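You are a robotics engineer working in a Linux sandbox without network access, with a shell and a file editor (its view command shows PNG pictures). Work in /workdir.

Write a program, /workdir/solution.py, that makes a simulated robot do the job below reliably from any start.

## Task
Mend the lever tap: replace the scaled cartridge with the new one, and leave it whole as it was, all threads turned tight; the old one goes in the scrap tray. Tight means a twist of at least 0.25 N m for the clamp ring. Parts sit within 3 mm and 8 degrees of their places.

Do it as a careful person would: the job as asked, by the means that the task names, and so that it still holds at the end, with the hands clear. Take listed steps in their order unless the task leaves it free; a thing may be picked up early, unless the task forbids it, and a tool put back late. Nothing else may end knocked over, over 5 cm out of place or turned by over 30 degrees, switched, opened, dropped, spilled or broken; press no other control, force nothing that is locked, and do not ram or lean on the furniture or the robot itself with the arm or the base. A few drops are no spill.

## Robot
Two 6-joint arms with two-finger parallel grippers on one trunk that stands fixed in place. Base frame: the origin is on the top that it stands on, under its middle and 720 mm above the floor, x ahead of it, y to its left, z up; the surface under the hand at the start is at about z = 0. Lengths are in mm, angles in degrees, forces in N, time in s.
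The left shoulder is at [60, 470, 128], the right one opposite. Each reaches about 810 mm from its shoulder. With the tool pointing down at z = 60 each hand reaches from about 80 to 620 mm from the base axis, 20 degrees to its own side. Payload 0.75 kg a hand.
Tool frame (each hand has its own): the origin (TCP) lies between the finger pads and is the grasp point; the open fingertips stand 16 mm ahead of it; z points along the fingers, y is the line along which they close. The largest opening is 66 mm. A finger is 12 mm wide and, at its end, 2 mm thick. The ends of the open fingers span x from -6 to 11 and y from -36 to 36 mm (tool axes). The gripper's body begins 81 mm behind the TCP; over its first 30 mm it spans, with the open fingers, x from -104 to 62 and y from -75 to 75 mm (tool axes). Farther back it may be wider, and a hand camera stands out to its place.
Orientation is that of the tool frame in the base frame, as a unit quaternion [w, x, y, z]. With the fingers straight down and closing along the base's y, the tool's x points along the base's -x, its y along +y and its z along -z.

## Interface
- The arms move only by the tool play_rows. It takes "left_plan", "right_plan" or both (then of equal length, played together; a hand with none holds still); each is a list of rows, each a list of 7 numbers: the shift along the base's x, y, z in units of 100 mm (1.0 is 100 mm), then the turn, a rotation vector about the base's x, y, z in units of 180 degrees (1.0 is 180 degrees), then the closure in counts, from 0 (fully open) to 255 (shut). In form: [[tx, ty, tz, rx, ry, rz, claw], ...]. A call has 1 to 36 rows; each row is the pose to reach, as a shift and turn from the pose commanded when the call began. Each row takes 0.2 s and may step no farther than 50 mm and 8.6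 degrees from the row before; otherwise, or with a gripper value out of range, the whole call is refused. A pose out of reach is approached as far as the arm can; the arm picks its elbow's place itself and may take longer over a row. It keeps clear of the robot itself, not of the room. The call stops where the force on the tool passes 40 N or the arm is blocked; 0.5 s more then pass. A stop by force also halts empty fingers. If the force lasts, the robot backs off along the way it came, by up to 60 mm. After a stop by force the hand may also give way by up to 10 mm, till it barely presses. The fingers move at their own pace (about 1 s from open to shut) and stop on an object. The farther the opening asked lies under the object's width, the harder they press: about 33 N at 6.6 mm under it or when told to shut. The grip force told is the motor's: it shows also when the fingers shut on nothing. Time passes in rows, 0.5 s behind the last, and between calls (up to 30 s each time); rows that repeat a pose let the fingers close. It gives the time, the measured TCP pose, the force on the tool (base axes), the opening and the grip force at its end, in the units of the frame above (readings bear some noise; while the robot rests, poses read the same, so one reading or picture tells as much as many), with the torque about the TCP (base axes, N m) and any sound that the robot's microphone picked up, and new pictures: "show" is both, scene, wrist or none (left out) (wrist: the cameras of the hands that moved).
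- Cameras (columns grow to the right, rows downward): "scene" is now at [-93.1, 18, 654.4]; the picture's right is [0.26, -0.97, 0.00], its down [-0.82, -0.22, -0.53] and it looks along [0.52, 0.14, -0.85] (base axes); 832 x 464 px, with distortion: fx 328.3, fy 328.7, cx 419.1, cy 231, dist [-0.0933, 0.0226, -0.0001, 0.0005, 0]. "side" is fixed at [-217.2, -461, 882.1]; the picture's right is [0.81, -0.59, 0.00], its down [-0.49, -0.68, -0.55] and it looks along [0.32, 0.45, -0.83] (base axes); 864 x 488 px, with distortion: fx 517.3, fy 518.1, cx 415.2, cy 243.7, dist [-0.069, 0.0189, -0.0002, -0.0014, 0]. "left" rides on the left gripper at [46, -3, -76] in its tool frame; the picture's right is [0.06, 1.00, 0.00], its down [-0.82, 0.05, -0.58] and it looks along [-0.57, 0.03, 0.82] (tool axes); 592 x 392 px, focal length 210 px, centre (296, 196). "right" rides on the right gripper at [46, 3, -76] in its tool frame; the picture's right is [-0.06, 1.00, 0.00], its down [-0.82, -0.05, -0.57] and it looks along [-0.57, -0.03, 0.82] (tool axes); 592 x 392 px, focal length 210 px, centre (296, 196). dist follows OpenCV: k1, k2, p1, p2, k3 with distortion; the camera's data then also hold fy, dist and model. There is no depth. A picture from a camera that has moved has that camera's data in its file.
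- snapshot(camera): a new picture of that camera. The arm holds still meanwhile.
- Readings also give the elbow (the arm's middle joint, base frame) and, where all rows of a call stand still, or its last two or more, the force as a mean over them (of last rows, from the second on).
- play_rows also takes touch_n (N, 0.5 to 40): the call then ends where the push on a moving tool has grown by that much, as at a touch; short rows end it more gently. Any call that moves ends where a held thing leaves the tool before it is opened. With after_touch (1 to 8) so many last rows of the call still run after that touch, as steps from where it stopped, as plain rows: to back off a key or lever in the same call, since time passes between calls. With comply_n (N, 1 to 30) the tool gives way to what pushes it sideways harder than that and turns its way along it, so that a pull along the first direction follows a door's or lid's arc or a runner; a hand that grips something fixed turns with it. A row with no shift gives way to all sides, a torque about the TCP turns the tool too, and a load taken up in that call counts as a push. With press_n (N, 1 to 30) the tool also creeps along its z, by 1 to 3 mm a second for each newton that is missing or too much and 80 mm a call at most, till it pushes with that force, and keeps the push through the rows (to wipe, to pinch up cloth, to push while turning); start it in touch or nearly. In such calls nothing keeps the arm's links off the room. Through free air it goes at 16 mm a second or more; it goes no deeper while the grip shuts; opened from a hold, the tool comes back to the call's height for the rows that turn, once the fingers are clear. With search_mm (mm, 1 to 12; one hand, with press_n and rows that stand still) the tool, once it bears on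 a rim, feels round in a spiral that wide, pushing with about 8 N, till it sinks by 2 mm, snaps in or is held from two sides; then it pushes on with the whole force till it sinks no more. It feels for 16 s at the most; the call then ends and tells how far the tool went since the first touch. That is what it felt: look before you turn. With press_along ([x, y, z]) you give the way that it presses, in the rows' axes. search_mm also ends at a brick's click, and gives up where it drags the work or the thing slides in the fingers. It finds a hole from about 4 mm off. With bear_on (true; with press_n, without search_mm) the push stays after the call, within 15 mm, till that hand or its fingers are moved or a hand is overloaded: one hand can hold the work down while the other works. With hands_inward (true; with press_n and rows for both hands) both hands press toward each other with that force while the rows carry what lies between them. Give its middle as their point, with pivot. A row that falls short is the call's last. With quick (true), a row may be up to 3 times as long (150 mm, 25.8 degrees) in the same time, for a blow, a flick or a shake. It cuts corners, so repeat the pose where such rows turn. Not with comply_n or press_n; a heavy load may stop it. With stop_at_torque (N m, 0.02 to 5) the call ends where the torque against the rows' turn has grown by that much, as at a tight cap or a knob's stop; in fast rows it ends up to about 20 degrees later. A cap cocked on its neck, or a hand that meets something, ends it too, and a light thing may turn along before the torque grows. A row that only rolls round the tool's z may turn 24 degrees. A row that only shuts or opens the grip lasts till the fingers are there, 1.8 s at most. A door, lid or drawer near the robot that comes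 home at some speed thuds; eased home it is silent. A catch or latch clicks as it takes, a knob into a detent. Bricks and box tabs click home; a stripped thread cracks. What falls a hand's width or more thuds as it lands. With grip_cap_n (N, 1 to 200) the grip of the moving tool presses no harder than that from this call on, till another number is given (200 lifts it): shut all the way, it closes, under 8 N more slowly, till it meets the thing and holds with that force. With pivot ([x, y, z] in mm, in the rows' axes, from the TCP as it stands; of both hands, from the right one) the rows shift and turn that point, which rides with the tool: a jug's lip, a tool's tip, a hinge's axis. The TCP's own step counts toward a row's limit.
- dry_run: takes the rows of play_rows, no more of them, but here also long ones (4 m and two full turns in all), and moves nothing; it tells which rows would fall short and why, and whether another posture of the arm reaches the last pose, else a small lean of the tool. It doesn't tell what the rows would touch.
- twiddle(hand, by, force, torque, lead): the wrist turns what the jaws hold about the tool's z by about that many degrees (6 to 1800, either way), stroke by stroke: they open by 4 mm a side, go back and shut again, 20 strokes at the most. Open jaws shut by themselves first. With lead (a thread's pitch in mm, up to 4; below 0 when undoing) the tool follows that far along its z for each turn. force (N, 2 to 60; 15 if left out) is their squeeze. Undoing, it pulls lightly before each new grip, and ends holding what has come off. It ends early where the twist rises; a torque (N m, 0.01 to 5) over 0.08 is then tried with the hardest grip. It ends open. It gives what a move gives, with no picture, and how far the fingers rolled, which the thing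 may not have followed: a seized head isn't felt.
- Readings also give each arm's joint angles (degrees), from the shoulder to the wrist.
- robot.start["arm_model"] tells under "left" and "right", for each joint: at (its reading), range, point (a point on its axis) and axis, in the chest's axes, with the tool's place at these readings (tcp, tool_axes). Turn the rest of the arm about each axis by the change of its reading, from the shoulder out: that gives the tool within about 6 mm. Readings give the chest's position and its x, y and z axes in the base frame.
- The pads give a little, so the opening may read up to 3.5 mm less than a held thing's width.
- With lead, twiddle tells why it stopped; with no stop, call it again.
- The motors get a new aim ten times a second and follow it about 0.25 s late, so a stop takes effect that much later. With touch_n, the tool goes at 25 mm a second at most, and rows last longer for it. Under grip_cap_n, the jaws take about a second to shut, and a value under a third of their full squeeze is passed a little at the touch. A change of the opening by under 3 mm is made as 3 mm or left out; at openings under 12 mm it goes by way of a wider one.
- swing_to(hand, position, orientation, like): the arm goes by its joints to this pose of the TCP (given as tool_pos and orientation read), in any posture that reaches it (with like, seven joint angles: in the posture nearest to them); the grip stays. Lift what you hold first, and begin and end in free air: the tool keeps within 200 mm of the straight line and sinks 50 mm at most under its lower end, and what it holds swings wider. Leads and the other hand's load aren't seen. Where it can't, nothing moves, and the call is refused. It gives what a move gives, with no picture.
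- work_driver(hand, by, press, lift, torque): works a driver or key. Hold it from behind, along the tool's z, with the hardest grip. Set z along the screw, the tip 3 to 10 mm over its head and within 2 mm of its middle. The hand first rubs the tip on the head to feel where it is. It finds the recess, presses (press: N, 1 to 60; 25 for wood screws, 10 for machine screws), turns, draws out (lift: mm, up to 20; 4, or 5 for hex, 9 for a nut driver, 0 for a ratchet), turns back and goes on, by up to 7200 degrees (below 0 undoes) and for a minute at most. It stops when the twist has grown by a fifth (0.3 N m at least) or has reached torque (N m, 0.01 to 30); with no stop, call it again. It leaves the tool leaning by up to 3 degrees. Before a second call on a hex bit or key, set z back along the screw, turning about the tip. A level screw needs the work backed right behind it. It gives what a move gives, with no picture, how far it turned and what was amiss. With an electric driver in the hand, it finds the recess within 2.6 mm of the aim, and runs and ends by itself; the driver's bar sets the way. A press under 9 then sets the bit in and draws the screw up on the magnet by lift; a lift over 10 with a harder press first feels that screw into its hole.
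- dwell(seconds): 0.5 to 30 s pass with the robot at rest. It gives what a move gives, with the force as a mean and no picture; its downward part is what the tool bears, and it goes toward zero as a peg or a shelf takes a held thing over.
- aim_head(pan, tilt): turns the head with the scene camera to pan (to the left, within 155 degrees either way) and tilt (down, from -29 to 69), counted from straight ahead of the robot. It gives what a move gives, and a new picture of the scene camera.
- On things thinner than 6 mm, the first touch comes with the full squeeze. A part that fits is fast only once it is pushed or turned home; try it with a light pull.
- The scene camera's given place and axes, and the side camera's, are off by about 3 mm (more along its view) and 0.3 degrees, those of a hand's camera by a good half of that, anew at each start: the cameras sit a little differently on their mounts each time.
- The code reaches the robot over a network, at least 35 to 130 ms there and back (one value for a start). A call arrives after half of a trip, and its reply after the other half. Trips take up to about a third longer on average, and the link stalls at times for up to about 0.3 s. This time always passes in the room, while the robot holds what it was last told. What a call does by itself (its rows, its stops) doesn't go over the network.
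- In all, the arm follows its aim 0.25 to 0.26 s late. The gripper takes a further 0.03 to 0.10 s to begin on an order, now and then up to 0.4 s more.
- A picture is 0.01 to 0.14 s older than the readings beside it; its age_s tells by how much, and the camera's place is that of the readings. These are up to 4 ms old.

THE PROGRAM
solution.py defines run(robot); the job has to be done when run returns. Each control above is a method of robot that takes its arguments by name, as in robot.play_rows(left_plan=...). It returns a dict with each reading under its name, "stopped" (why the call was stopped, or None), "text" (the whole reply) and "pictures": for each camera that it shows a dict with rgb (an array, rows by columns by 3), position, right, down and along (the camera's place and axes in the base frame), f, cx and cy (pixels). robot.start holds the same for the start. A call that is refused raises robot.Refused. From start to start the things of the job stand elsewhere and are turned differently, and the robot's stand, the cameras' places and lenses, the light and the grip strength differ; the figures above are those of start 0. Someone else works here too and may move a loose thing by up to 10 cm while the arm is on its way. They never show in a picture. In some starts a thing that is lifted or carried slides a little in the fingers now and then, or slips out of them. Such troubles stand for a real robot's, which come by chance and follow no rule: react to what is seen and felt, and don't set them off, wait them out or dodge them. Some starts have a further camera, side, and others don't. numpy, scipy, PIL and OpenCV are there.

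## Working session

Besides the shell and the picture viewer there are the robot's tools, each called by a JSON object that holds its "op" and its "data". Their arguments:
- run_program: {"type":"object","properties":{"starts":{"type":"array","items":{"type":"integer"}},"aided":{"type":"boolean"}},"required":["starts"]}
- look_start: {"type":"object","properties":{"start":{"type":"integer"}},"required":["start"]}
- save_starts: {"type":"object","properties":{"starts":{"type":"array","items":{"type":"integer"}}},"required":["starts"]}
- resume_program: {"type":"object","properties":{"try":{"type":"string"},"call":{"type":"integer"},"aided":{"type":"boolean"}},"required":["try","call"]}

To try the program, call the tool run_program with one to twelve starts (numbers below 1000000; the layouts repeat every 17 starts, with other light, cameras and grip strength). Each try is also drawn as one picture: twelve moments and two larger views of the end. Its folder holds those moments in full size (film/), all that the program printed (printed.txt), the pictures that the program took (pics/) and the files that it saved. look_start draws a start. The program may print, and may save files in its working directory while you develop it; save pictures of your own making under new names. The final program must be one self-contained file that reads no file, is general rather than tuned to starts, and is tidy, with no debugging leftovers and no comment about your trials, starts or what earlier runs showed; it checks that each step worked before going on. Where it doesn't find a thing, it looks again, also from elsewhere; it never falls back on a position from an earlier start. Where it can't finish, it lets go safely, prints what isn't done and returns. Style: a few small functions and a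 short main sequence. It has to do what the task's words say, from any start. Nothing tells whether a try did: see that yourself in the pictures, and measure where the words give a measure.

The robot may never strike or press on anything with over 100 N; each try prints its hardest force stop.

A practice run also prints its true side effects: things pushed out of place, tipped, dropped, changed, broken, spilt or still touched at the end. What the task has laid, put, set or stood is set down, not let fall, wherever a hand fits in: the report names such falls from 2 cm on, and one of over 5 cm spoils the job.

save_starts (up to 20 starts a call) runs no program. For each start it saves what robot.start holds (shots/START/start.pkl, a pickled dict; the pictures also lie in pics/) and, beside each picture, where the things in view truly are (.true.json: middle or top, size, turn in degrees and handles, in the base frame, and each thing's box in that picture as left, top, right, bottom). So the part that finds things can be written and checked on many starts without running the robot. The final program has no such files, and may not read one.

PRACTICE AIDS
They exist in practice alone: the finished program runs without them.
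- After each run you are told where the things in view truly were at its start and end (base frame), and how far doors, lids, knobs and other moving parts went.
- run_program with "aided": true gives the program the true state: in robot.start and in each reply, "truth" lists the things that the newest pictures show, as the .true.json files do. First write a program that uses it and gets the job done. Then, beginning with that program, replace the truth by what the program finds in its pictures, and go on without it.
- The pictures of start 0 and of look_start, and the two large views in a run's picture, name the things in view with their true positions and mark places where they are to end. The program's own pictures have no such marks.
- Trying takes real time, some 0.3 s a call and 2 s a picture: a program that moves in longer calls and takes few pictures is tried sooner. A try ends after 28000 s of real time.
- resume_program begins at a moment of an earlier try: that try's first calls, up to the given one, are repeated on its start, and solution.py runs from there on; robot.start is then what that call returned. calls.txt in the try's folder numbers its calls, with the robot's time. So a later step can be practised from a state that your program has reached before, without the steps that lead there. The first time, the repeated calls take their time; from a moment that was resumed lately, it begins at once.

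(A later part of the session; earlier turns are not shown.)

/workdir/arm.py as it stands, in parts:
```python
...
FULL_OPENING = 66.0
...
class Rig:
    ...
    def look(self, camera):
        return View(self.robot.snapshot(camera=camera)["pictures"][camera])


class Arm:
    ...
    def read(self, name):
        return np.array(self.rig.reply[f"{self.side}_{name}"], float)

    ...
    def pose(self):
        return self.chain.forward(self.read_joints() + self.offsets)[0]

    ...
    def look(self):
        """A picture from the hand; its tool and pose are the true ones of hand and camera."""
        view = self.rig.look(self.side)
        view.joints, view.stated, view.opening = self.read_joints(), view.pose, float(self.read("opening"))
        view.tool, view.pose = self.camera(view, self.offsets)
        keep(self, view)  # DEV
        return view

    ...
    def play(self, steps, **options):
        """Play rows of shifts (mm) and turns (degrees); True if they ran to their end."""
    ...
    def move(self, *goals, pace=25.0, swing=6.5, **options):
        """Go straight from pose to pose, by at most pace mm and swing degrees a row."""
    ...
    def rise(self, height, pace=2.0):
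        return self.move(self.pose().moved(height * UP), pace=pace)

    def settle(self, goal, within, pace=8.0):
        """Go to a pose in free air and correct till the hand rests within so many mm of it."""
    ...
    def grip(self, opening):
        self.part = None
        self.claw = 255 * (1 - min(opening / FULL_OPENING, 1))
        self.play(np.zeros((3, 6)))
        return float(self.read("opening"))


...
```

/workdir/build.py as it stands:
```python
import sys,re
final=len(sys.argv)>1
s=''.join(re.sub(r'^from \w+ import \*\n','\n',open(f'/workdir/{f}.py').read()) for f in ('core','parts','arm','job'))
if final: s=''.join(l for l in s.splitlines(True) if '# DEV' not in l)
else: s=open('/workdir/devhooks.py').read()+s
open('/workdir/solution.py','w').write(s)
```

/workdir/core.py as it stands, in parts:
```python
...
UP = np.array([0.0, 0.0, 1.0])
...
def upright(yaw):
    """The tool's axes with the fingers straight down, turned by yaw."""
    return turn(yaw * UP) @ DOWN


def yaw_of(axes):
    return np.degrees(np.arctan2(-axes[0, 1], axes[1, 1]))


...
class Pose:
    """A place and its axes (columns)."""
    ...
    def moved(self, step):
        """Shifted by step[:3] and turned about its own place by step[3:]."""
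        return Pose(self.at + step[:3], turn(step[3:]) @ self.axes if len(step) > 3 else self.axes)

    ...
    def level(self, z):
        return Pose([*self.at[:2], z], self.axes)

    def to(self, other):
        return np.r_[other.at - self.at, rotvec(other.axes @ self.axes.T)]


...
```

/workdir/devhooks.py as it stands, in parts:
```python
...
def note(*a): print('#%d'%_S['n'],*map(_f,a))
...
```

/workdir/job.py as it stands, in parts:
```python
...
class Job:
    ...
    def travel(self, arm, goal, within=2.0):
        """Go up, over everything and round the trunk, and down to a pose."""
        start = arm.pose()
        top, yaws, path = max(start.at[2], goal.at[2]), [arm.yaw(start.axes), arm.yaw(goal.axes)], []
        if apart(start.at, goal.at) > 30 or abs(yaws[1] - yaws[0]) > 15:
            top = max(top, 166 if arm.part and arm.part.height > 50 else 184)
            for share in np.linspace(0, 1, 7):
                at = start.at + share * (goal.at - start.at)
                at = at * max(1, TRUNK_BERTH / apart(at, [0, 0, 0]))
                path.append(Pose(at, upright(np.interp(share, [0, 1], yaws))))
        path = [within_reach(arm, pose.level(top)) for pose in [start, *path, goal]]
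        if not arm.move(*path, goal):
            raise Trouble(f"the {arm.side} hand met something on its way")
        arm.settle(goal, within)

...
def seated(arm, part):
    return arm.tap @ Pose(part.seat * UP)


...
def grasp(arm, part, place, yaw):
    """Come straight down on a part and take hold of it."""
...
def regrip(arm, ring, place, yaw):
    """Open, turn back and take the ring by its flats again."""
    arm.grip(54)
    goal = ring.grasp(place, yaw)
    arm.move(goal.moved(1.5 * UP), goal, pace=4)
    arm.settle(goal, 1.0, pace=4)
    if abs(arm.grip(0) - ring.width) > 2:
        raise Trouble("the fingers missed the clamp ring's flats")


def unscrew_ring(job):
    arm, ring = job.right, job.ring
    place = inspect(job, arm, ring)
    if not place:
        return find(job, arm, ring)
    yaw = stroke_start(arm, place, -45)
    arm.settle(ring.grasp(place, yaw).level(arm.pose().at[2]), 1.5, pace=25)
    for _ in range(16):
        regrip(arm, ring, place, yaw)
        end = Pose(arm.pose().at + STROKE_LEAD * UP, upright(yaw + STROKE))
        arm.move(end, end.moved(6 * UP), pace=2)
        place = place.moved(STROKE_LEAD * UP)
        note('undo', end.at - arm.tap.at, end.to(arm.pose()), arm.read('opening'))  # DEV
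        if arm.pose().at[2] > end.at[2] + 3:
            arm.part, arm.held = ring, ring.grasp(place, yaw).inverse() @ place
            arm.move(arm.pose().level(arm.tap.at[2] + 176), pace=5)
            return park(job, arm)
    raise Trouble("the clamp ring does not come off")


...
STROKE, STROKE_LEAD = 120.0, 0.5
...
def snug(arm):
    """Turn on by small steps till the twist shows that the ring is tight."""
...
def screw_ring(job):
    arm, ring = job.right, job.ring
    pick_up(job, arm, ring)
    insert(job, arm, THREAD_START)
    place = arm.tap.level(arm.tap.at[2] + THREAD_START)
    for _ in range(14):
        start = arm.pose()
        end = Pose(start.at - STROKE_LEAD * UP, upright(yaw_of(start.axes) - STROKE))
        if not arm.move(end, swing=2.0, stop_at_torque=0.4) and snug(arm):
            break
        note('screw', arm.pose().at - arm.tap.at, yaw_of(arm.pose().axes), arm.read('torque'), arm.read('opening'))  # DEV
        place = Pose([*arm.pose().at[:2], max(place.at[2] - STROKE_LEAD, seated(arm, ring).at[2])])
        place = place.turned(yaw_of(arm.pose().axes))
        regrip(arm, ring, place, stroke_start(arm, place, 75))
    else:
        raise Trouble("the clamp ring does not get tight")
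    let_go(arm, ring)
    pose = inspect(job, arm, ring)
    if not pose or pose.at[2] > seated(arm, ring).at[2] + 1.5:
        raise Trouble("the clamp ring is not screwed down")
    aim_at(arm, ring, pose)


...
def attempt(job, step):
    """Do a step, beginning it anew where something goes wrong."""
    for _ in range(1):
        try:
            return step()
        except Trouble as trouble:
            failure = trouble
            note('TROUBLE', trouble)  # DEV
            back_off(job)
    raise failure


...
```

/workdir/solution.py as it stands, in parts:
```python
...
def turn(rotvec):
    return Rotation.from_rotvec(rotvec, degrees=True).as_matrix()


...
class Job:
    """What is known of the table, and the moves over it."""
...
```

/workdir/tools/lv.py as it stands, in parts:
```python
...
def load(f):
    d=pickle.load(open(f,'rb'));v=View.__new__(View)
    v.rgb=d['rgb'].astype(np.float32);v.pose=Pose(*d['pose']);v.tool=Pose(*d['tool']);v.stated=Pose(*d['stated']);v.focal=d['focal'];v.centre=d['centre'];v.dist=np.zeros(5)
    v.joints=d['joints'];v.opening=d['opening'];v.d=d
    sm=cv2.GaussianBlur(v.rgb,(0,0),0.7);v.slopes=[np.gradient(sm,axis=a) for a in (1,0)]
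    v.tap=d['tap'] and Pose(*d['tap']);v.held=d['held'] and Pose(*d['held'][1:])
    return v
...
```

```bash
cd /workdir && awk '$1>=105 && $1<=143' runs/023_start0/trace.txt | cut -c1-110; echo; awk '$1>=97 && $1<=117' runs/022_start0/trace.txt | cut -c1-110; python3 - <<'E'
import pickle
d=pickle.load(open('/workdir/shots/0/start.pkl','rb'));print(d['arm_model']['right']['range'])
E
```

```text
105 r [123.2 -19.1 124.1] [-0.1 0.3] 59.63 F [0.1 0.4 -0.5] Tz -0.01 o 54.1 0.1 
106 r [121.4 -23.8 129.6] [-0.6 -0.4] -59.75 F [0.8 2.8 -0.9] Tz 0.08 o 54.1 0.1 
107 r [123.4 -22.7 128.3] [-0.1 -0.1] -60.56 F [-0.6 -7.7 0.1] Tz 0.07 o 54.1 0.0 
108 r [123.7 -20.2 128.5] [0.3 0.5] -60.39 F [-0.1 -2.3 1.8] Tz -0.07 o 54.1 0.0 
109 r [122.0 -20.6 126.2] [-0.3 0.1] -59.88 F [-0.1 -0.2 2.0] Tz -0.03 o 54.1 0.0 
110 r [123.8 -20.6 125.0] [-0.2 -0.1] -59.97 F [-0.5 -6.6 -0.2] Tz -0.04 o 35.2 32.5 
111 r [123.9 -19.2 125.8] [-0.1 0.3] 59.42 F [0.6 1.6 -15.8] Tz -0.17 o 35.2 32.1 
112 r [123.5 -19.0 125.8] [-0.2 0.4] 59.26 F [-0.4 -1.2 0.0] Tz -0.04 o 54.1 0.0 
113 r [121.5 -22.3 131.7] [-0.4 -0.2] -59.66 F [0.7 5.8 0.2] Tz 0.09 o 54.1 0.1 
114 r [122.6 -20.6 129.9] [0.1 0.4] -59.99 F [0.5 1.9 3.9] Tz 0.06 o 54.1 0.1 
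115 r [122.6 -22.0 126.5] [0.1 0.2] -60.38 F [0.0 -0.9 2.6] Tz 0.11 o 54.1 0.0 
116 r [124.1 -21.5 126.2] [0.1 0.3] -60.79 F [-0.4 -2.9 1.3] Tz 0.00 o 35.2 33.2 
117 r [123.4 -19.9 129.4] [0.4 0.0] 59.85 F [1.1 5.5 -7.5] Tz -0.06 o 35.2 32.7 
118 r [123.6 -19.4 129.5] [0.5 0.3] 59.91 F [1.0 4.9 -0.1] Tz 0.01 o 54.1 0.1 
119 r [121.9 -22.5 130.0] [-0.3 0.2] -59.89 F [1.4 7.5 0.8] Tz 0.08 o 54.1 0.0 
120 r [122.9 -21.9 128.0] [0.0 0.1] -60.65 F [-0.8 -7.5 0.6] Tz 0.06 o 54.1 0.0 
121 r [124.2 -21.7 127.1] [0.1 -0.1] -60.81 F [-0.7 -2.5 1.3] Tz -0.10 o 35.2 33.2 
122 r [124.1 -19.6 130.2] [-0.1 0.6] 59.76 F [2.0 13.9 -6.0] Tz -0.08 o 35.2 33.0 
123 r [123.6 -19.5 130.2] [-0.2 0.6] 59.76 F [0.3 3.8 0.4] Tz -0.03 o 54.3 0.0 
124 r [121.4 -25.7 128.7] [-0.8 -0.5] -59.90 F [-0.4 -2.8 -2.2] Tz 0.12 o 54.3 0.1 
125 r [124.0 -21.2 130.4] [-0.0 0.4] -60.40 F [-1.6 -9.7 -1.4] Tz 0.07 o 54.3 0.0 
126 r [124.3 -19.9 129.3] [0.3 0.5] -60.40 F [-0.6 -6.6 1.0] Tz 0.04 o 54.3 0.1 
127 r [122.4 -22.1 127.5] [-0.2 -0.3] -60.40 F [-0.5 -3.9 0.3] Tz -0.14 o 54.3 0.0 
128 r [123.4 -21.0 127.4] [-0.1 0.1] -60.39 F [0.7 -0.8 2.0] Tz -0.03 o 35.2 33.2 
129 r [123.4 -19.8 128.9] [0.4 0.2] 59.91 F [2.1 10.2 -6.8] Tz -0.11 o 35.2 33.2 
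130 r [122.2 -22.0 133.1] [0.2 0.2] 59.89 F [1.7 11.5 -0.6] Tz -0.07 o 54.1 0.0 
131 r [121.0 -20.3 129.0] [-0.2 -0.2] -60.00 F [-1.7 -4.2 0.3] Tz 0.12 o 54.1 0.2 
132 r [123.2 -21.4 126.5] [-0.1 -0.1] -60.39 F [1.3 9.7 -0.7] Tz 0.08 o 54.1 0.1 
133 r [123.3 -21.5 127.9] [0.1 -0.1] -60.40 F [1.4 4.8 -3.7] Tz -0.01 o 54.1 0.1 
134 r [123.9 -21.4 129.7] [0.2 0.1] -60.40 F [-0.3 0.5 0.1] Tz -0.02 o 35.2 33.0 
135 r [123.4 -21.6 135.1] [-0.2 -0.2] 59.61 F [-0.3 1.3 -7.1] Tz -0.10 o 35.2 33.3 
136 r [122.9 -25.0 172.7] [-0.2 -0.9] 59.84 F [0.5 3.3 -4.0] Tz -0.03 o 35.2 33.1 
138 r [230.6 -259.6 49.2] [-0.1 1.1] 90.50 F [0.0 1.3 2.2] Tz -0.04 o 35.2 32.7 
139 r [230.1 -259.3 40.5] [-0.1 -0.3] 89.41 F [1.0 -1.6 1.6] Tz 0.06 o 35.2 33.0 
140 r [229.9 -259.6 29.9] [-0.3 -0.2] 90.05 F [1.9 1.0 -1.6] Tz -0.02 o 35.2 33.3 stopped in row 9 (right hand
141 r [229.7 -260.0 29.8] [-0.4 -0.3] 90.21 F [1.1 0.6 -0.8] Tz -0.03 o 55.2 0.1 
142 r [229.8 -260.4 56.5] [-0.1 -0.3] 89.87 F [1.4 -0.5 -4.8] Tz 0.08 o 55.2 0.0 

97 r [121.9 -24.2 127.1] [-0.3 -0.1] -59.91 F [-0.7 -4.7 0.7] Tz 0.11 o 54.1 0.0 
98 r [123.5 -23.7 126.7] [0.1 -0.1] -60.16 F [-1.3 -4.7 1.2] Tz 0.08 o 54.1 0.1 
99 r [123.6 -23.6 126.5] [0.2 -0.0] -60.41 F [-0.8 -5.4 1.4] Tz 0.14 o 35.2 33.6 
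100 r [123.9 -21.4 127.1] [-0.5 0.2] 60.14 F [-0.1 5.8 -14.9] Tz -0.02 o 35.2 33.7 
101 r [123.4 -21.4 127.1] [-0.6 0.3] 59.99 F [-0.3 -0.2 -0.9] Tz 0.02 o 54.1 0.1 
102 r [122.8 -26.2 129.9] [-0.7 -0.4] -59.78 F [-1.3 1.5 -2.0] Tz 0.00 o 54.1 0.0 
103 r [125.6 -23.7 129.6] [0.0 0.2] -60.27 F [-0.4 -4.6 2.5] Tz 0.08 o 54.1 0.0 
104 r [123.7 -22.0 128.9] [0.1 0.6] -60.42 F [1.2 -0.3 3.1] Tz 0.06 o 54.1 0.1 
105 r [122.5 -25.3 124.9] [-0.1 -0.4] -59.90 F [1.0 1.9 2.2] Tz -0.08 o 54.1 0.1 
106 r [122.5 -24.0 127.0] [0.2 -0.1] -60.01 F [-1.3 -9.3 -1.4] Tz 0.06 o 54.1 0.1 
107 r [123.0 -23.1 127.3] [0.1 0.2] -60.00 F [1.3 -2.8 0.1] Tz 0.04 o 35.2 33.1 
108 r [122.3 -23.4 129.9] [0.1 -0.2] 60.23 F [1.6 6.1 -4.8] Tz 0.02 o 35.2 32.8 
109 r [121.5 -25.4 130.5] [-0.1 -0.8] 60.11 F [0.1 1.4 -3.8] Tz 0.01 o 54.1 0.2 
110 r [123.0 -22.9 134.0] [0.6 -0.5] -59.96 F [-0.3 -6.1 0.8] Tz 0.10 o 54.1 0.0 
111 r [121.4 -20.9 128.7] [-0.0 0.4] -60.02 F [0.6 6.6 2.6] Tz -0.05 o 54.1 0.2 
112 r [123.3 -23.7 124.2] [0.1 -0.1] -59.99 F [1.4 8.8 1.1] Tz -0.14 o 54.1 0.0 
113 r [122.5 -24.5 126.0] [-0.2 -0.3] -60.07 F [-0.4 -3.0 -4.1] Tz -0.05 o 54.1 0.0 
114 r [124.4 -25.0 126.8] [0.0 -0.5] -60.17 F [-0.2 -2.3 1.1] Tz -0.01 o 35.2 32.9 
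115 r [123.8 -22.3 131.1] [-0.2 0.2] 59.87 F [0.2 6.0 -5.0] Tz -0.15 o 35.2 32.5 
116 r [123.3 -27.2 171.8] [-0.2 -1.2] 59.97 F [0.1 1.0 -6.5] Tz 0.01 o 35.2 33.1 
[[-175.0, 175.0], [-104.0, 70.0], [0.0, 0.0], [2.0, 178.0], [-175.0, 175.0], [-105.0, 126.0], [-175.0, 175.0]]
```

```bash
cd /workdir && python3 - <<'E'
s=open('job.py').read()
s=s.replace('''    arm.grip(54)
    goal = ring.grasp(place, yaw)
    arm.move(goal.moved(1.5 * UP), goal, pace=4)
    arm.settle(goal, 1.0, pace=4)
''','''    arm.grip(58)
    goal = ring.grasp(place, yaw)
    arm.move(goal.moved(1.5 * UP), goal, pace=8, swing=20, quick=True)
    arm.settle(goal, 1.5, pace=4)
''')
s=s.replace('''    arm.settle(ring.grasp(place, yaw).level(arm.pose().at[2]), 1.5, pace=25)
''','''    arm.move(ring.grasp(place, yaw).level(arm.pose().at[2]), swing=20, quick=True)
''')
s=s.replace('''        arm.move(end, end.moved(6 * UP), pace=2)
        place = place.moved(STROKE_LEAD * UP)
        note('undo', end.at - arm.tap.at, end.to(arm.pose()), arm.read('opening'))  # DEV
        if arm.pose().at[2] > end.at[2] + 3:
''','''        arm.move(end, end.moved(6 * UP), pace=3, swing=14, quick=True)
        place = place.moved(STROKE_LEAD * UP)
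        note('undo', end.at - arm.tap.at, end.to(arm.pose()), arm.read('opening'), arm.read('ft_force'))  # DEV
        if arm.read("ft_force")[2] > -10 and arm.rise(5) and arm.pose().at[2] > end.at[2] + 4.5:
''')
s=s.replace('''    for _ in range(14):
        start = arm.pose()
        end = Pose(start.at - STROKE_LEAD * UP, upright(yaw_of(start.axes) - STROKE))
        if not arm.move(end, swing=2.0, stop_at_torque=0.4) and snug(arm):
''','''    for _ in range(14):
        start, loose = arm.pose(), place.at[2] - seated(arm, ring).at[2] > 1.5 * STROKE_LEAD
        end = Pose(start.at - STROKE_LEAD * UP, upright(yaw_of(start.axes) - STROKE))
        if not arm.move(end, swing=8.0 if loose else 2.0, stop_at_torque=0.4) and snug(arm):
''')
s=s.replace('''        if not arm.move(*path, goal):''','''        if not arm.move(*path, goal, pace=35, swing=8):''')
s=s.replace('''            note('TROUBLE', trouble)  # DEV
''','''            note('TROUBLE', trouble)  # DEV
            job.rig.look("scene"), job.right.look(), job.left.look()  # DEV
''')
open('job.py','w').write(s)
s=open('arm.py').read()
s=s.replace('''        self.part = None
        self.claw = 255 * (1 - min(opening / FULL_OPENING, 1))
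        self.play(np.zeros((3, 6)))
''','''        before, self.claw, self.part = self.claw, 255 * (1 - min(opening / FULL_OPENING, 1)), None
        if self.claw != before:
            self.play(np.zeros((1, 6)))
''')
open('arm.py','w').write(s)
E
python3 build.py
```

```text
(no output)
```

{"op": "run_program", "data": {"starts": [4,10,12,1]}}

```text
start 4: the program ran to its end; ended at 283 s after 168 calls; force stops 0; side effects: none; picture: runs/024_start4/film.png
truly, at the start (base frame, mm): new cartridge middle [102.0, -348.0, 37.0], turned 30.0 degrees; dome cover middle [173.0, -20.0, 113.0], turned -90.0 degrees; tap handle middle [173.0, -57.0, 139.0], turned -90.0 degrees; tap scrap top [188.0, 240.0, 4.0], turned -90.0 degrees; lever tap leaflet middle [419.0, -133.0, 133.0], turned -86.0 degrees; scrap tray middle [188.0, 240.0, 14.0], turned -90.0 degrees
truly, at the end (base frame, mm): new cartridge middle [102.0, -348.0, 37.0], turned 30.0 degrees; clamp ring middle [238.0, -370.0, 10.0], turned 59.0 degrees; dome cover middle [259.0, -299.0, 10.0], turned -90.0 degrees; tap handle middle [49.0, -186.0, 16.0], turned -92.0 degrees; scaled cartridge middle [188.0, 239.0, 41.0], turned -90.0 degrees; tap scrap top [188.0, 240.0, 4.0], turned -90.0 degrees; scrap tray middle [188.0, 240.0, 14.0], turned -90.0 degrees; lever tap leaflet middle [419.0, -133.0, 133.0], turned -86.0 degrees
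 the old cartridge
#127 inspect old cartridge 0.80 [0.1 0.2 0.8] 0.27
#131 grasp old cartridge 22.60 [0.3 0.4 -1.7 0.2 -0.1 0.1]
#135 tray 0.61 [186.9 242.9 -0.4] 0.18
#137 down old cartridge [-0.1 -1.7 -1.5 -0.3 -0.1 -0.3]
#141 tray 0.90 [186.9 242.2 -1.1] [186.9 241.0 4.0]
#142 == fit the new cartridge
#146 rim 0.81 [-0.1 0.2 -0.4]
#146 yaw new cartridge 105.00 4.44
#149 sight new cartridge 0.89 [101.9 -349.0 -0.1] 0.00
#149 yaw new cartridge 105.00 -1.15
#151 close new cartridge 0.80 [0.1 0.4 -0.3 0.0 0.0 0.0]
#153   >> [101.2 -343.7 79.6] right hand out of reach, approached as far as the arm can: row 4 (row 4: the arm would meet the robot's body; short by 9.0 mm and 0.0 degrees)
#154   >> [101.3 -343.8 79.5] right hand out of reach, approached as far as the arm can: row 1 (row 1: the arm would meet the robot's body; short by 6.0 mm and 0.0 degrees)
#155   >> [101.2 -343.9 79.4] right hand out of reach, approached as far as the arm can: row 1 (row 1: the arm would meet the robot's body; short by 6.0 mm and 0.0 degrees)
#156   >> [101.2 -344.0 79.3] right hand out of reach, approached as far as the arm can: row 1 (row 1: the arm would meet the robot's body; short by 6.0 mm and 0.0 degrees)
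#157   >> [101.2 -343.8 79.1] right hand out of reach, approached as far as the arm can: row 1 (row 1: the arm would meet the robot's body; short by 6.0 mm and 0.0 degrees)
#158   >> [101.0 -344.0 79.0] right hand out of reach, approached as far as the arm can: row 1 (row 1: the arm would meet the robot's body; short by 6.0 mm and 0.0 degrees)
#159   >> [101.0 -344.1 78.9] right hand out of reach, approached as far as the arm can: row 1 (row 1: the arm would meet the robot's body; short by 7.0 mm and 0.0 degrees)
#160   >> [100.8 -344.2 78.8] right hand out of reach, approached as far as the arm can: row 1 (row 1: the arm would meet the robot's body; short by 6.0 mm and 0.0 degrees)
#161   >> [100.9 -344.3 78.7] right hand out of reach, approached as far as the arm can: row 1 (row 1: the arm would meet the robot's body; short by 5.0 mm and 0.0 degrees)
#162   >> [100.9 -344.4 78.6] right hand out of reach, approached as far as the arm can: row 1 (row 1: the arm would meet the robot's body; short by 6.0 mm and 0.0 degrees)
#162 TROUBLE the right hand did not get to [ 101. -345.   55.]
Stopped: the right hand did not get to [ 101. -345.   55.]. Not done: fit the new cartridge, screw the clamp ring tight, press the dome cover on, press the handle on, take the hands away.

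start 10: the program ran to its end; ended at 218 s after 124 calls; force stops 0; side effects: none; picture: runs/024_start10/film.png
truly, at the start (base frame, mm): new cartridge middle [141.0, -245.0, 37.0], turned -66.0 degrees; dome cover middle [173.0, -70.0, 113.0], turned -90.0 degrees; tap handle middle [173.0, -107.0, 139.0], turned -90.0 degrees; tap scrap top [188.0, 190.0, 4.0], turned -90.0 degrees; lever tap leaflet middle [432.0, -174.0, 133.0], turned -102.0 degrees; scrap tray middle [188.0, 190.0, 14.0], turned -90.0 degrees
truly, at the end (base frame, mm): new cartridge middle [141.0, -245.0, 37.0], turned -66.0 degrees; clamp ring middle [277.0, -441.0, 10.0], turned 59.0 degrees; dome cover middle [239.0, -379.0, 10.0], turned -91.0 degrees; tap handle middle [50.0, -211.0, 16.0], turned -91.0 degrees; scaled cartridge middle [173.0, -70.0, 104.0], turned -89.0 degrees; tap scrap top [188.0, 190.0, 4.0], turned -90.0 degrees; lever tap leaflet middle [432.0, -174.0, 133.0], turned -102.0 degrees; scrap tray middle [188.0, 190.0, 14.0], turned -90.0 degrees
#0 == find the tap
#1 survey 0.63 [173.3 -68.0 0.2] 0.54
#1 == clear the left hand
#2 == sight the tap with the right hand
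#10 cal right [1.1 -1.0 1.4] [-0.4 0.5 -0.3 0.6 0.0 -2.5] [173.3 -67.6 0.0] [[0.61, 0.77], [0.59, 0.8], [0.54, 0.57], [0.69, 0.6]]
#10 == pull the handle off
#13 inspect handle 0.60 [1.2 0.3 -2.0] 1.75
#19 grasp handle 41.40 [0.0 -0.2 0.3 0.0 0.1 -0.2]
#20   >> [174.2 -64.4 172.8] heard: pop
#20 pull handle [-0.3 -0.9 33.5] 41.4 [1.3 1.2 -6.3]
#21 parking handle [50.0 -170.0 0.0] 24.83
#24 down handle [0.2 -0.7 -1.1 -0.3 -0.2 0.1]
#27 sight handle 0.63 [50.4 -169.9 -1.2] 0.31
#27 == pull the dome cover off
#31 inspect dome cover 0.71 [0.0 -0.4 1.5] 0.84
#33 grasp dome cover 47.70 [-0.2 -0.0 -1.6 0.1 0.3 0.4]
#34   >> [175.1 -65.7 173.4] heard: pop
#34 pull dome cover [0.8 -2.0 54.0] 47.7 [-0.1 -0.9 -5.2]
#35 parking dome cover [240.0 -380.0 0.0] 23.36
#38 down dome cover [1.4 1.1 -1.0 0.2 -0.2 -0.0]
#41 sight dome cover 0.77 [241.2 -378.6 0.4] -0.00
#41 == unscrew the clamp ring
#44 inspect clamp ring 0.63 [-0.4 -0.2 0.3] 60.36
#50 undo [-0.4 1.0 122.0] [-0.2 -1.0 -0.1 0.0 0.0 -0.7] 35.4 [-0.5 -0.8 -14.7]
#55 undo [0.9 -1.5 123.1] [-0.1 3.2 0.4 0.8 0.1 -0.6] 35.4 [0.5 4.5 -22.6]
#61 undo [0.5 -0.8 122.9] [0.1 2.2 0.0 0.6 -0.1 0.2] 35.1 [0.3 1.8 -18.4]
#66 undo [0.2 -0.5 123.9] [0.0 1.7 -0.0 0.5 0.1 0.1] 35.1 [1.3 7.1 -16.7]
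#71 undo [0.4 -0.9 123.6] [0.1 2.5 0.0 0.6 0.1 0.1] 35.1 [-0.1 4.0 -19.1]
#76 undo [0.6 -1.2 124.6] [-0.1 2.9 -0.2 0.9 -0.0 0.1] 35.1 [1.7 9.4 -16.0]
#82 undo [-0.2 0.6 125.8] [0.1 -0.1 0.0 -0.0 0.1 -0.3] 35.1 [-1.6 -3.2 -18.2]
#88 undo [0.0 0.0 125.3] [0.0 0.6 -0.0 0.5 -0.3 -0.0] 35.1 [2.0 5.8 -14.3]
#93 undo [0.1 -0.9 127.3] [0.2 2.2 0.6 0.8 -0.1 -0.3] 35.1 [-0.4 2.5 -15.0]
#101 undo [0.1 -0.2 128.3] [-0.5 -0.4 2.9 0.2 -0.1 0.1] 35.1 [0.3 6.6 -7.0]
#104 parking clamp ring [280.0 -440.0 0.0] 25.16
#107 down clamp ring [-1.0 -0.4 1.6 -0.4 0.1 -0.1]
#110 sight clamp ring 0.89 [279.1 -440.9 -0.1] -149.99
#110 == clear the right hand
#111 == sight the tap with the left hand
#120 cal left [-1.0 -0.7 -0.3] [0.9 -0.7 1.5 -2.0 -2.4 4.8] [174.4 -66.0 0.0] [[0.75, 0.69], [0.74, 0.66], [0.65, 0.69], [0.72, 0.6]]
#120 == scrap the old cartridge
#120 TROUBLE the left hand cannot reach [174. -70. 197.]
Stopped: the left hand cannot reach [174. -70. 197.]. Not done: scrap the old cartridge, fit the new cartridge, screw the clamp ring tight, press the dome cover on, press the handle on, take the hands away.

start 12: the program ran to its end; ended at 16 s after 5 calls; force stops 0; side effects: none; picture: runs/024_start12/film.png
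truly, at the start (base frame, mm): new cartridge middle [62.0, -56.0, 37.0], turned 88.0 degrees; dome cover middle [173.0, 30.0, 113.0], turned -90.0 degrees; tap handle middle [173.0, -7.0, 139.0], turned -90.0 degrees; tap scrap top [188.0, 290.0, 4.0], turned -90.0 degrees; lever tap leaflet middle [443.0, -62.0, 133.0], turned -107.0 degrees; scrap tray middle [188.0, 290.0, 14.0], turned -90.0 degrees
truly, at the end (base frame, mm): new cartridge middle [62.0, -56.0, 37.0], turned 88.0 degrees; dome cover middle [173.0, 30.0, 113.0], turned -90.0 degrees; tap handle middle [173.0, -7.0, 139.0], turned -90.0 degrees; tap scrap top [188.0, 290.0, 4.0], turned -90.0 degrees; scrap tray middle [188.0, 290.0, 14.0], turned -90.0 degrees; lever tap leaflet middle [443.0, -62.0, 133.0], turned -107.0 degrees
#0 == find the tap
#1 survey 0.65 [173.1 32.1 -0.3] 0.10
#1 == clear the left hand
#2 == sight the tap with the right hand
#2 TROUBLE the right hand cannot reach [210.   2. 303.]
Stopped: the right hand cannot reach [210.   2. 303.]. Not done: sight the tap with the right hand, pull the handle off, pull the dome cover off, unscrew the clamp ring, clear the right hand, sight the tap with the left hand, scrap the old cartridge, fit the new cartridge, screw the clamp ring tight, press the dome cover on, press the handle on, take the hands away.

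start 1: the program ran to its end; ended at 290 s after 172 calls; force stops 0; side effects: none; picture: runs/024_start1/film.png
truly, at the start (base frame, mm): new cartridge middle [25.0, -99.0, 37.0], turned 123.0 degrees; dome cover middle [123.0, -20.0, 113.0], turned -90.0 degrees; tap handle middle [123.0, -57.0, 139.0], turned -90.0 degrees; tap scrap top [138.0, 240.0, 4.0], turned -90.0 degrees; lever tap leaflet middle [408.0, -171.0, 133.0], turned -110.0 degrees; scrap tray middle [138.0, 240.0, 14.0], turned -90.0 degrees
truly, at the end (base frame, mm): new cartridge middle [25.0, -99.0, 37.0], turned 123.0 degrees; clamp ring middle [262.0, -133.0, 10.0], turned 60.0 degrees; dome cover middle [190.0, -312.0, 10.0], turned -90.0 degrees; tap handle middle [0.0, -218.0, 16.0], turned -90.0 degrees; scaled cartridge middle [139.0, 241.0, 41.0], turned -89.0 degrees; tap scrap top [138.0, 240.0, 4.0], turned -90.0 degrees; scrap tray middle [138.0, 240.0, 14.0], turned -90.0 degrees; lever tap leaflet middle [408.0, -171.0, 133.0], turned -110.0 degrees
cartridge
#136 inspect old cartridge 0.79 [1.3 -0.6 0.5] -0.16
#141 grasp old cartridge 22.70 [-0.6 -1.4 0.5 -0.1 0.1 -0.0]
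#145 tray 0.69 [134.9 241.6 0.8] 0.23
#147 down old cartridge [0.5 -0.8 1.7 0.2 -0.1 -0.0]
#151 tray 0.91 [135.2 241.2 0.9] [135.5 241.0 4.0]
#152 == fit the new cartridge
#157 rim 0.80 [-0.1 0.0 -0.0]
#157 yaw new cartridge 150.00 9.68
#158   >> [18.4 -94.6 185.4] right hand out of reach, approached as far as the arm can: row 16 (row 16: the arm would meet the robot's body; short by 7.0 mm and 0.0 degrees)
#159   >> [18.0 -93.2 184.0] right hand out of reach, approached as far as the arm can: row 1 (row 1: the arm would meet the robot's body; short by 5.0 mm and 0.0 degrees)
#160   >> [18.0 -93.0 184.1] right hand out of reach, approached as far as the arm can: row 1 (row 1: the arm would meet the robot's body; short by 8.0 mm and 0.0 degrees)
#161   >> [17.9 -92.9 184.2] right hand out of reach, approached as far as the arm can: row 1 (row 1: the arm would meet the robot's body; short by 7.0 mm and 0.0 degrees)
#162   >> [17.8 -92.8 184.2] right hand out of reach, approached as far as the arm can: row 1 (row 1: the arm would meet the robot's body; short by 8.0 mm and 0.0 degrees)
#163   >> [17.8 -92.4 184.0] right hand out of reach, approached as far as the arm can: row 1 (row 1: the arm would meet the robot's body; short by 8.0 mm and 0.0 degrees)
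#164   >> [17.8 -92.3 184.0] right hand out of reach, approached as far as the arm can: row 1 (row 1: the arm would meet the robot's body; short by 8.0 mm and 0.0 degrees)
#165   >> [17.8 -92.3 184.0] right hand out of reach, approached as far as the arm can: row 1 (row 1: the arm would meet the robot's body; short by 8.0 mm and 0.0 degrees)
#166   >> [17.8 -91.9 184.2] right hand out of reach, approached as far as the arm can: row 1 (row 1: the arm would meet the robot's body; short by 7.0 mm and 0.0 degrees)
#167   >> [17.8 -91.8 184.2] right hand out of reach, approached as far as the arm can: row 1 (row 1: the arm would meet the robot's body; short by 8.0 mm and 0.0 degrees)
#168   >> [17.8 -91.8 184.1] right hand out of reach, approached as far as the arm can: row 1 (row 1: the arm would meet the robot's body; short by 7.0 mm and 0.0 degrees)
#168 TROUBLE the right hand did not get to [ 17. -86. 124.]
Stopped: the right hand did not get to [ 17. -86. 124.]. Not done: fit the new cartridge, screw the clamp ring tight, press the dome cover on, press the handle on, take the hands away.
```

```bash
cd /workdir; for d in runs/02[4-7]*; do echo $d; ls -l --time-style=full-iso $d/v*.pkl | awk '{print $7}' | sort | sed -n '1p;$p'; done
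```

```text
runs/024_start1
21:16:50.073514274
21:30:41.674392607
runs/024_start10
21:16:52.178358489
21:27:40.170645166
runs/024_start12
21:16:45.516293716
21:16:47.221936764
runs/024_start4
21:16:54.382156688
21:30:23.779511444
```

```bash
cd /workdir && cp solution.py tmp/v1.py && cat >> solution.py <<'E'

def run(robot):
    import time
    job = Job(robot); arm = job.right
    arm.move(Pose([170,-280,230],upright(90)),pace=45,swing=8)
    def dry(*poses):
        start=arm.pose();steps=np.array([start.to(p) for p in poses])
        rows=np.c_[steps[:,:3]/100,steps[:,3:]/180,np.zeros(len(steps))]
        t=time.time();r=robot.dry_run(right_plan=rows.tolist());return r,time.time()-t
    def lean(at,yaw,l):
        return Pose(at,upright(yaw)@turn([0,l,0]))
    r,t=dry(lean([101,-345,184],105,0),lean([101,-345,55],105,0));print(t,{k:v for k,v in r.items() if k!='text'});print(r['text'])
    r,t=dry(lean([101,-245,184],105,0),lean([101,-245,55],105,0));print(t,{k:v for k,v in r.items() if k!='text'});print(r['text'])
    import re
    for at in ([102,-348],[25,-99],[62,-56]):
      for l in (0,-20,20,-35,35):
        out=[]
        for yaw in range(-75,271,15):
            try:
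                r,t=dry(lean([*at,184],yaw,l),lean([*at,55],yaw,l))
                m=re.findall(r'short by ([\d.]+) mm',r['text']);out.append('%d:%s'%(yaw,'/'.join(x[:-2] for x in m) or '.'))
            except robot.Refused as e: out.append('R')
        print(at,l,' '.join(out),'%.2f'%t)
E
```

```text
(no output)
```

{"op": "run_program", "data": {"starts": [4]}}

```text
start 4: the program ran to its end; ended at 40 s after 363 calls; force stops 0; side effects: none; picture: runs/025_start4/film.png
truly, at the start (base frame, mm): new cartridge middle [102.0, -348.0, 37.0], turned 30.0 degrees; dome cover middle [173.0, -20.0, 113.0], turned -90.0 degrees; tap handle middle [173.0, -57.0, 139.0], turned -90.0 degrees; tap scrap top [188.0, 240.0, 4.0], turned -90.0 degrees; lever tap leaflet middle [419.0, -133.0, 133.0], turned -86.0 degrees; scrap tray middle [188.0, 240.0, 14.0], turned -90.0 degrees
truly, at the end (base frame, mm): new cartridge middle [102.0, -348.0, 37.0], turned 30.0 degrees; dome cover middle [173.0, -20.0, 113.0], turned -90.0 degrees; tap handle middle [173.0, -57.0, 139.0], turned -90.0 degrees; tap scrap top [188.0, 240.0, 4.0], turned -90.0 degrees; lever tap leaflet middle [419.0, -133.0, 133.0], turned -86.0 degrees; scrap tray middle [188.0, 240.0, 14.0], turned -90.0 degrees
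7 -30:47 -15:47 0:48 15:44 30:44 45:45 60:24 75:. 90:34 105:51 120:51 135:50 150:50 165:50 180:43 195:42 210:43 225:32 240:13 255:6 270:17 0.40
[102, -348] -20 -75:46 -60:50 -45:50 -30:50 -15:50 0:43 15:45 30:46 45:40 60:25 75:19 90:36 105:47 120:52 135:52 150:52 165:51 180:47 195:44 210:43 225:40 240:. 255:6 270:. 0.32
[102, -348] 20 -75:36 -60:47 -45:48 -30:47 -15:47 0:45 15:44 30:44 45:42 60:39 75:. 90:46 105:49 120:50 135:50 150:50 165:48 180:42 195:42 210:38 225:38 240:64 255:6 270:48 0.44
[102, -348] -35 -75:46 -60:51 -45:50 -30:50 -15:48 0:45 15:64 30:72 45:85 60:55 75:48 90:64 105:86 120:67 135:53 150:52 165:52 180:46 195:44 210:46 225:43 240:31 255:6 270:. 0.29
[102, -348] 35 -75:72 -60:64 -45:47 -30:46 -15:47 0:46 15:42 30:43 45:43 60:37 75:. 90:41 105:47 120:48 135:48 150:48 165:42 180:42 195:65 210:67 225:70 240:88 255:5 270:67 0.40
[25, -99] 0 -75:. -60:. -45:. -30:. -15:. 0:. 15:. 30:. 45:. 60:. 75:. 90:. 105:74 120:120 135:115 150:. 165:. 180:. 195:. 210:. 225:. 240:. 255:. 270:11 0.29
[25, -99] -20 -75:28 -60:29 -45:. -30:. -15:10 0:. 15:. 30:. 45:. 60:. 75:. 90:. 105:. 120:. 135:. 150:. 165:. 180:. 195:. 210:. 225:5 240:. 255:. 270:11 0.95
[25, -99] 20 -75:. -60:. -45:. -30:. -15:. 0:. 15:. 30:. 45:4 60:38 75:. 90:25 105:3 120:34 135:35 150:. 165:23 180:. 195:. 210:. 225:. 240:. 255:. 270:10 0.33
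[25, -99] -35 -75:83 -60:7 -45:10 -30:125 -15:95 0:. 15:. 30:. 45:. 60:. 75:. 90:. 105:. 120:. 135:. 150:. 165:. 180:. 195:. 210:. 225:21 240:69 255:96 270:11 0.39
[25, -99] 35 -75:. -60:. -45:. -30:. -15:. 0:. 15:. 30:. 45:19 60:76 75:121 90:42 105:17 120:50 135:52 150:43 165:114 180:. 195:. 210:. 225:. 240:. 255:. 270:10 0.38
[62, -56] 0 -75:. -60:. -45:. -30:. -15:. 0:. 15:15 30:25 45:15 60:23 75:14 90:. 105:. 120:10 135:81 150:97 165:94 180:. 195:7 210:20 225:16 240:19 255:13 270:4 0.32
[62, -56] -20 -75:. -60:. -45:50 -30:76 -15:. 0:13 15:48 30:59 45:20 60:12 75:10 90:. 105:. 120:. 135:. 150:. 165:. 180:. 195:4 210:8 225:16 240:23 255:37 270:5 0.45
[62, -56] 20 -75:. -60:. -45:. -30:. -15:. 0:. 15:8 30:13 45:16 60:26 75:44 90:60 105:14 120:4 135:25 150:39 165:36 180:11 195:39 210:51 225:16 240:9 255:7 270:3 0.38
[62, -56] -35 -75:9 -60:70 -45:82 -30:10 -15:4 0:77 15:113 30:80 45:17 60:12 75:11 90:5 105:. 120:. 135:. 150:. 165:. 180:. 195:5 210:9 225:11 240:29 255:8 270:21 0.36
[62, -56] 35 -75:. -60:. -45:. -30:. -15:. 0:. 15:7 30:8 45:12 60:30 75:41 90:4 105:125 120:84 135:50 150:60 165:56 180:85 195:117 210:77 225:16 240:5 255:7 270:4 0.38
```

```bash
cd /workdir; cat runs/025_start4/printed.txt; tail -2 runs/025_start4/calls.txt
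```

```text
0.4723188877105713 {'stopped': None, 'right hand would fall short': "row 2 (row 2: the arm would meet the robot's body; short by 50.0 mm and 0.0 degrees; no clear posture reaches the last pose from here)", 'pictures': {}}
right hand would fall short: row 2 (row 2: the arm would meet the robot's body; short by 50.0 mm and 0.0 degrees; no clear posture reaches the last pose from here)
0.2942533493041992 {'stopped': None, 'every row is in reach': '', 'pictures': {}}
every row is in reach
[102, -348] 0 -75:37 -60:48 -45:47 -30:47 -15:47 0:48 15:44 30:44 45:45 60:24 75:. 90:34 105:51 120:51 135:50 150:50 165:50 180:43 195:42 210:43 225:32 240:13 255:6 270:17 0.40
[102, -348] -20 -75:46 -60:50 -45:50 -30:50 -15:50 0:43 15:45 30:46 45:40 60:25 75:19 90:36 105:47 120:52 135:52 150:52 165:51 180:47 195:44 210:43 225:40 240:. 255:6 270:. 0.32
[102, -348] 20 -75:36 -60:47 -45:48 -30:47 -15:47 0:45 15:44 30:44 45:42 60:39 75:. 90:46 105:49 120:50 135:50 150:50 165:48 180:42 195:42 210:38 225:38 240:64 255:6 270:48 0.44
[102, -348] -35 -75:46 -60:51 -45:50 -30:50 -15:48 0:45 15:64 30:72 45:85 60:55 75:48 90:64 105:86 120:67 135:53 150:52 165:52 180:46 195:44 210:46 225:43 240:31 255:6 270:. 0.29
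[102, -348] 35 -75:72 -60:64 -45:47 -30:46 -15:47 0:46 15:42 30:43 45:43 60:37 75:. 90:41 105:47 120:48 135:48 150:48 165:42 180:42 195:65 210:67 225:70 240:88 255:5 270:67 0.40
[25, -99] 0 -75:. -60:. -45:. -30:. -15:. 0:. 15:. 30:. 45:. 60:. 75:. 90:. 105:74 120:120 135:115 150:. 165:. 180:. 195:. 210:. 225:. 240:. 255:. 270:11 0.29
[25, -99] -20 -75:28 -60:29 -45:. -30:. -15:10 0:. 15:. 30:. 45:. 60:. 75:. 90:. 105:. 120:. 135:. 150:. 165:. 180:. 195:. 210:. 225:5 240:. 255:. 270:11 0.95
[25, -99] 20 -75:. -60:. -45:. -30:. -15:. 0:. 15:. 30:. 45:4 60:38 75:. 90:25 105:3 120:34 135:35 150:. 165:23 180:. 195:. 210:. 225:. 240:. 255:. 270:10 0.33
[25, -99] -35 -75:83 -60:7 -45:10 -30:125 -15:95 0:. 15:. 30:. 45:. 60:. 75:. 90:. 105:. 120:. 135:. 150:. 165:. 180:. 195:. 210:. 225:21 240:69 255:96 270:11 0.39
[25, -99] 35 -75:. -60:. -45:. -30:. -15:. 0:. 15:. 30:. 45:19 60:76 75:121 90:42 105:17 120:50 135:52 150:43 165:114 180:. 195:. 210:. 225:. 240:. 255:. 270:10 0.38
[62, -56] 0 -75:. -60:. -45:. -30:. -15:. 0:. 15:15 30:25 45:15 60:23 75:14 90:. 105:. 120:10 135:81 150:97 165:94 180:. 195:7 210:20 225:16 240:19 255:13 270:4 0.32
[62, -56] -20 -75:. -60:. -45:50 -30:76 -15:. 0:13 15:48 30:59 45:20 60:12 75:10 90:. 105:. 120:. 135:. 150:. 165:. 180:. 195:4 210:8 225:16 240:23 255:37 270:5 0.45
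[62, -56] 20 -75:. -60:. -45:. -30:. -15:. 0:. 15:8 30:13 45:16 60:26 75:44 90:60 105:14 120:4 135:25 150:39 165:36 180:11 195:39 210:51 225:16 240:9 255:7 270:3 0.38
[62, -56] -35 -75:9 -60:70 -45:82 -30:10 -15:4 0:77 15:113 30:80 45:17 60:12 75:11 90:5 105:. 120:. 135:. 150:. 165:. 180:. 195:5 210:9 225:11 240:29 255:8 270:21 0.36
[62, -56] 35 -75:. -60:. -45:. -30:. -15:. 0:. 15:7 30:8 45:12 60:30 75:41 90:4 105:125 120:84 135:50 150:60 165:56 180:85 195:117 210:77 225:16 240:5 255:7 270:4 0.38
362 40.0 s dry_run
363 40.0 s dry_run
```

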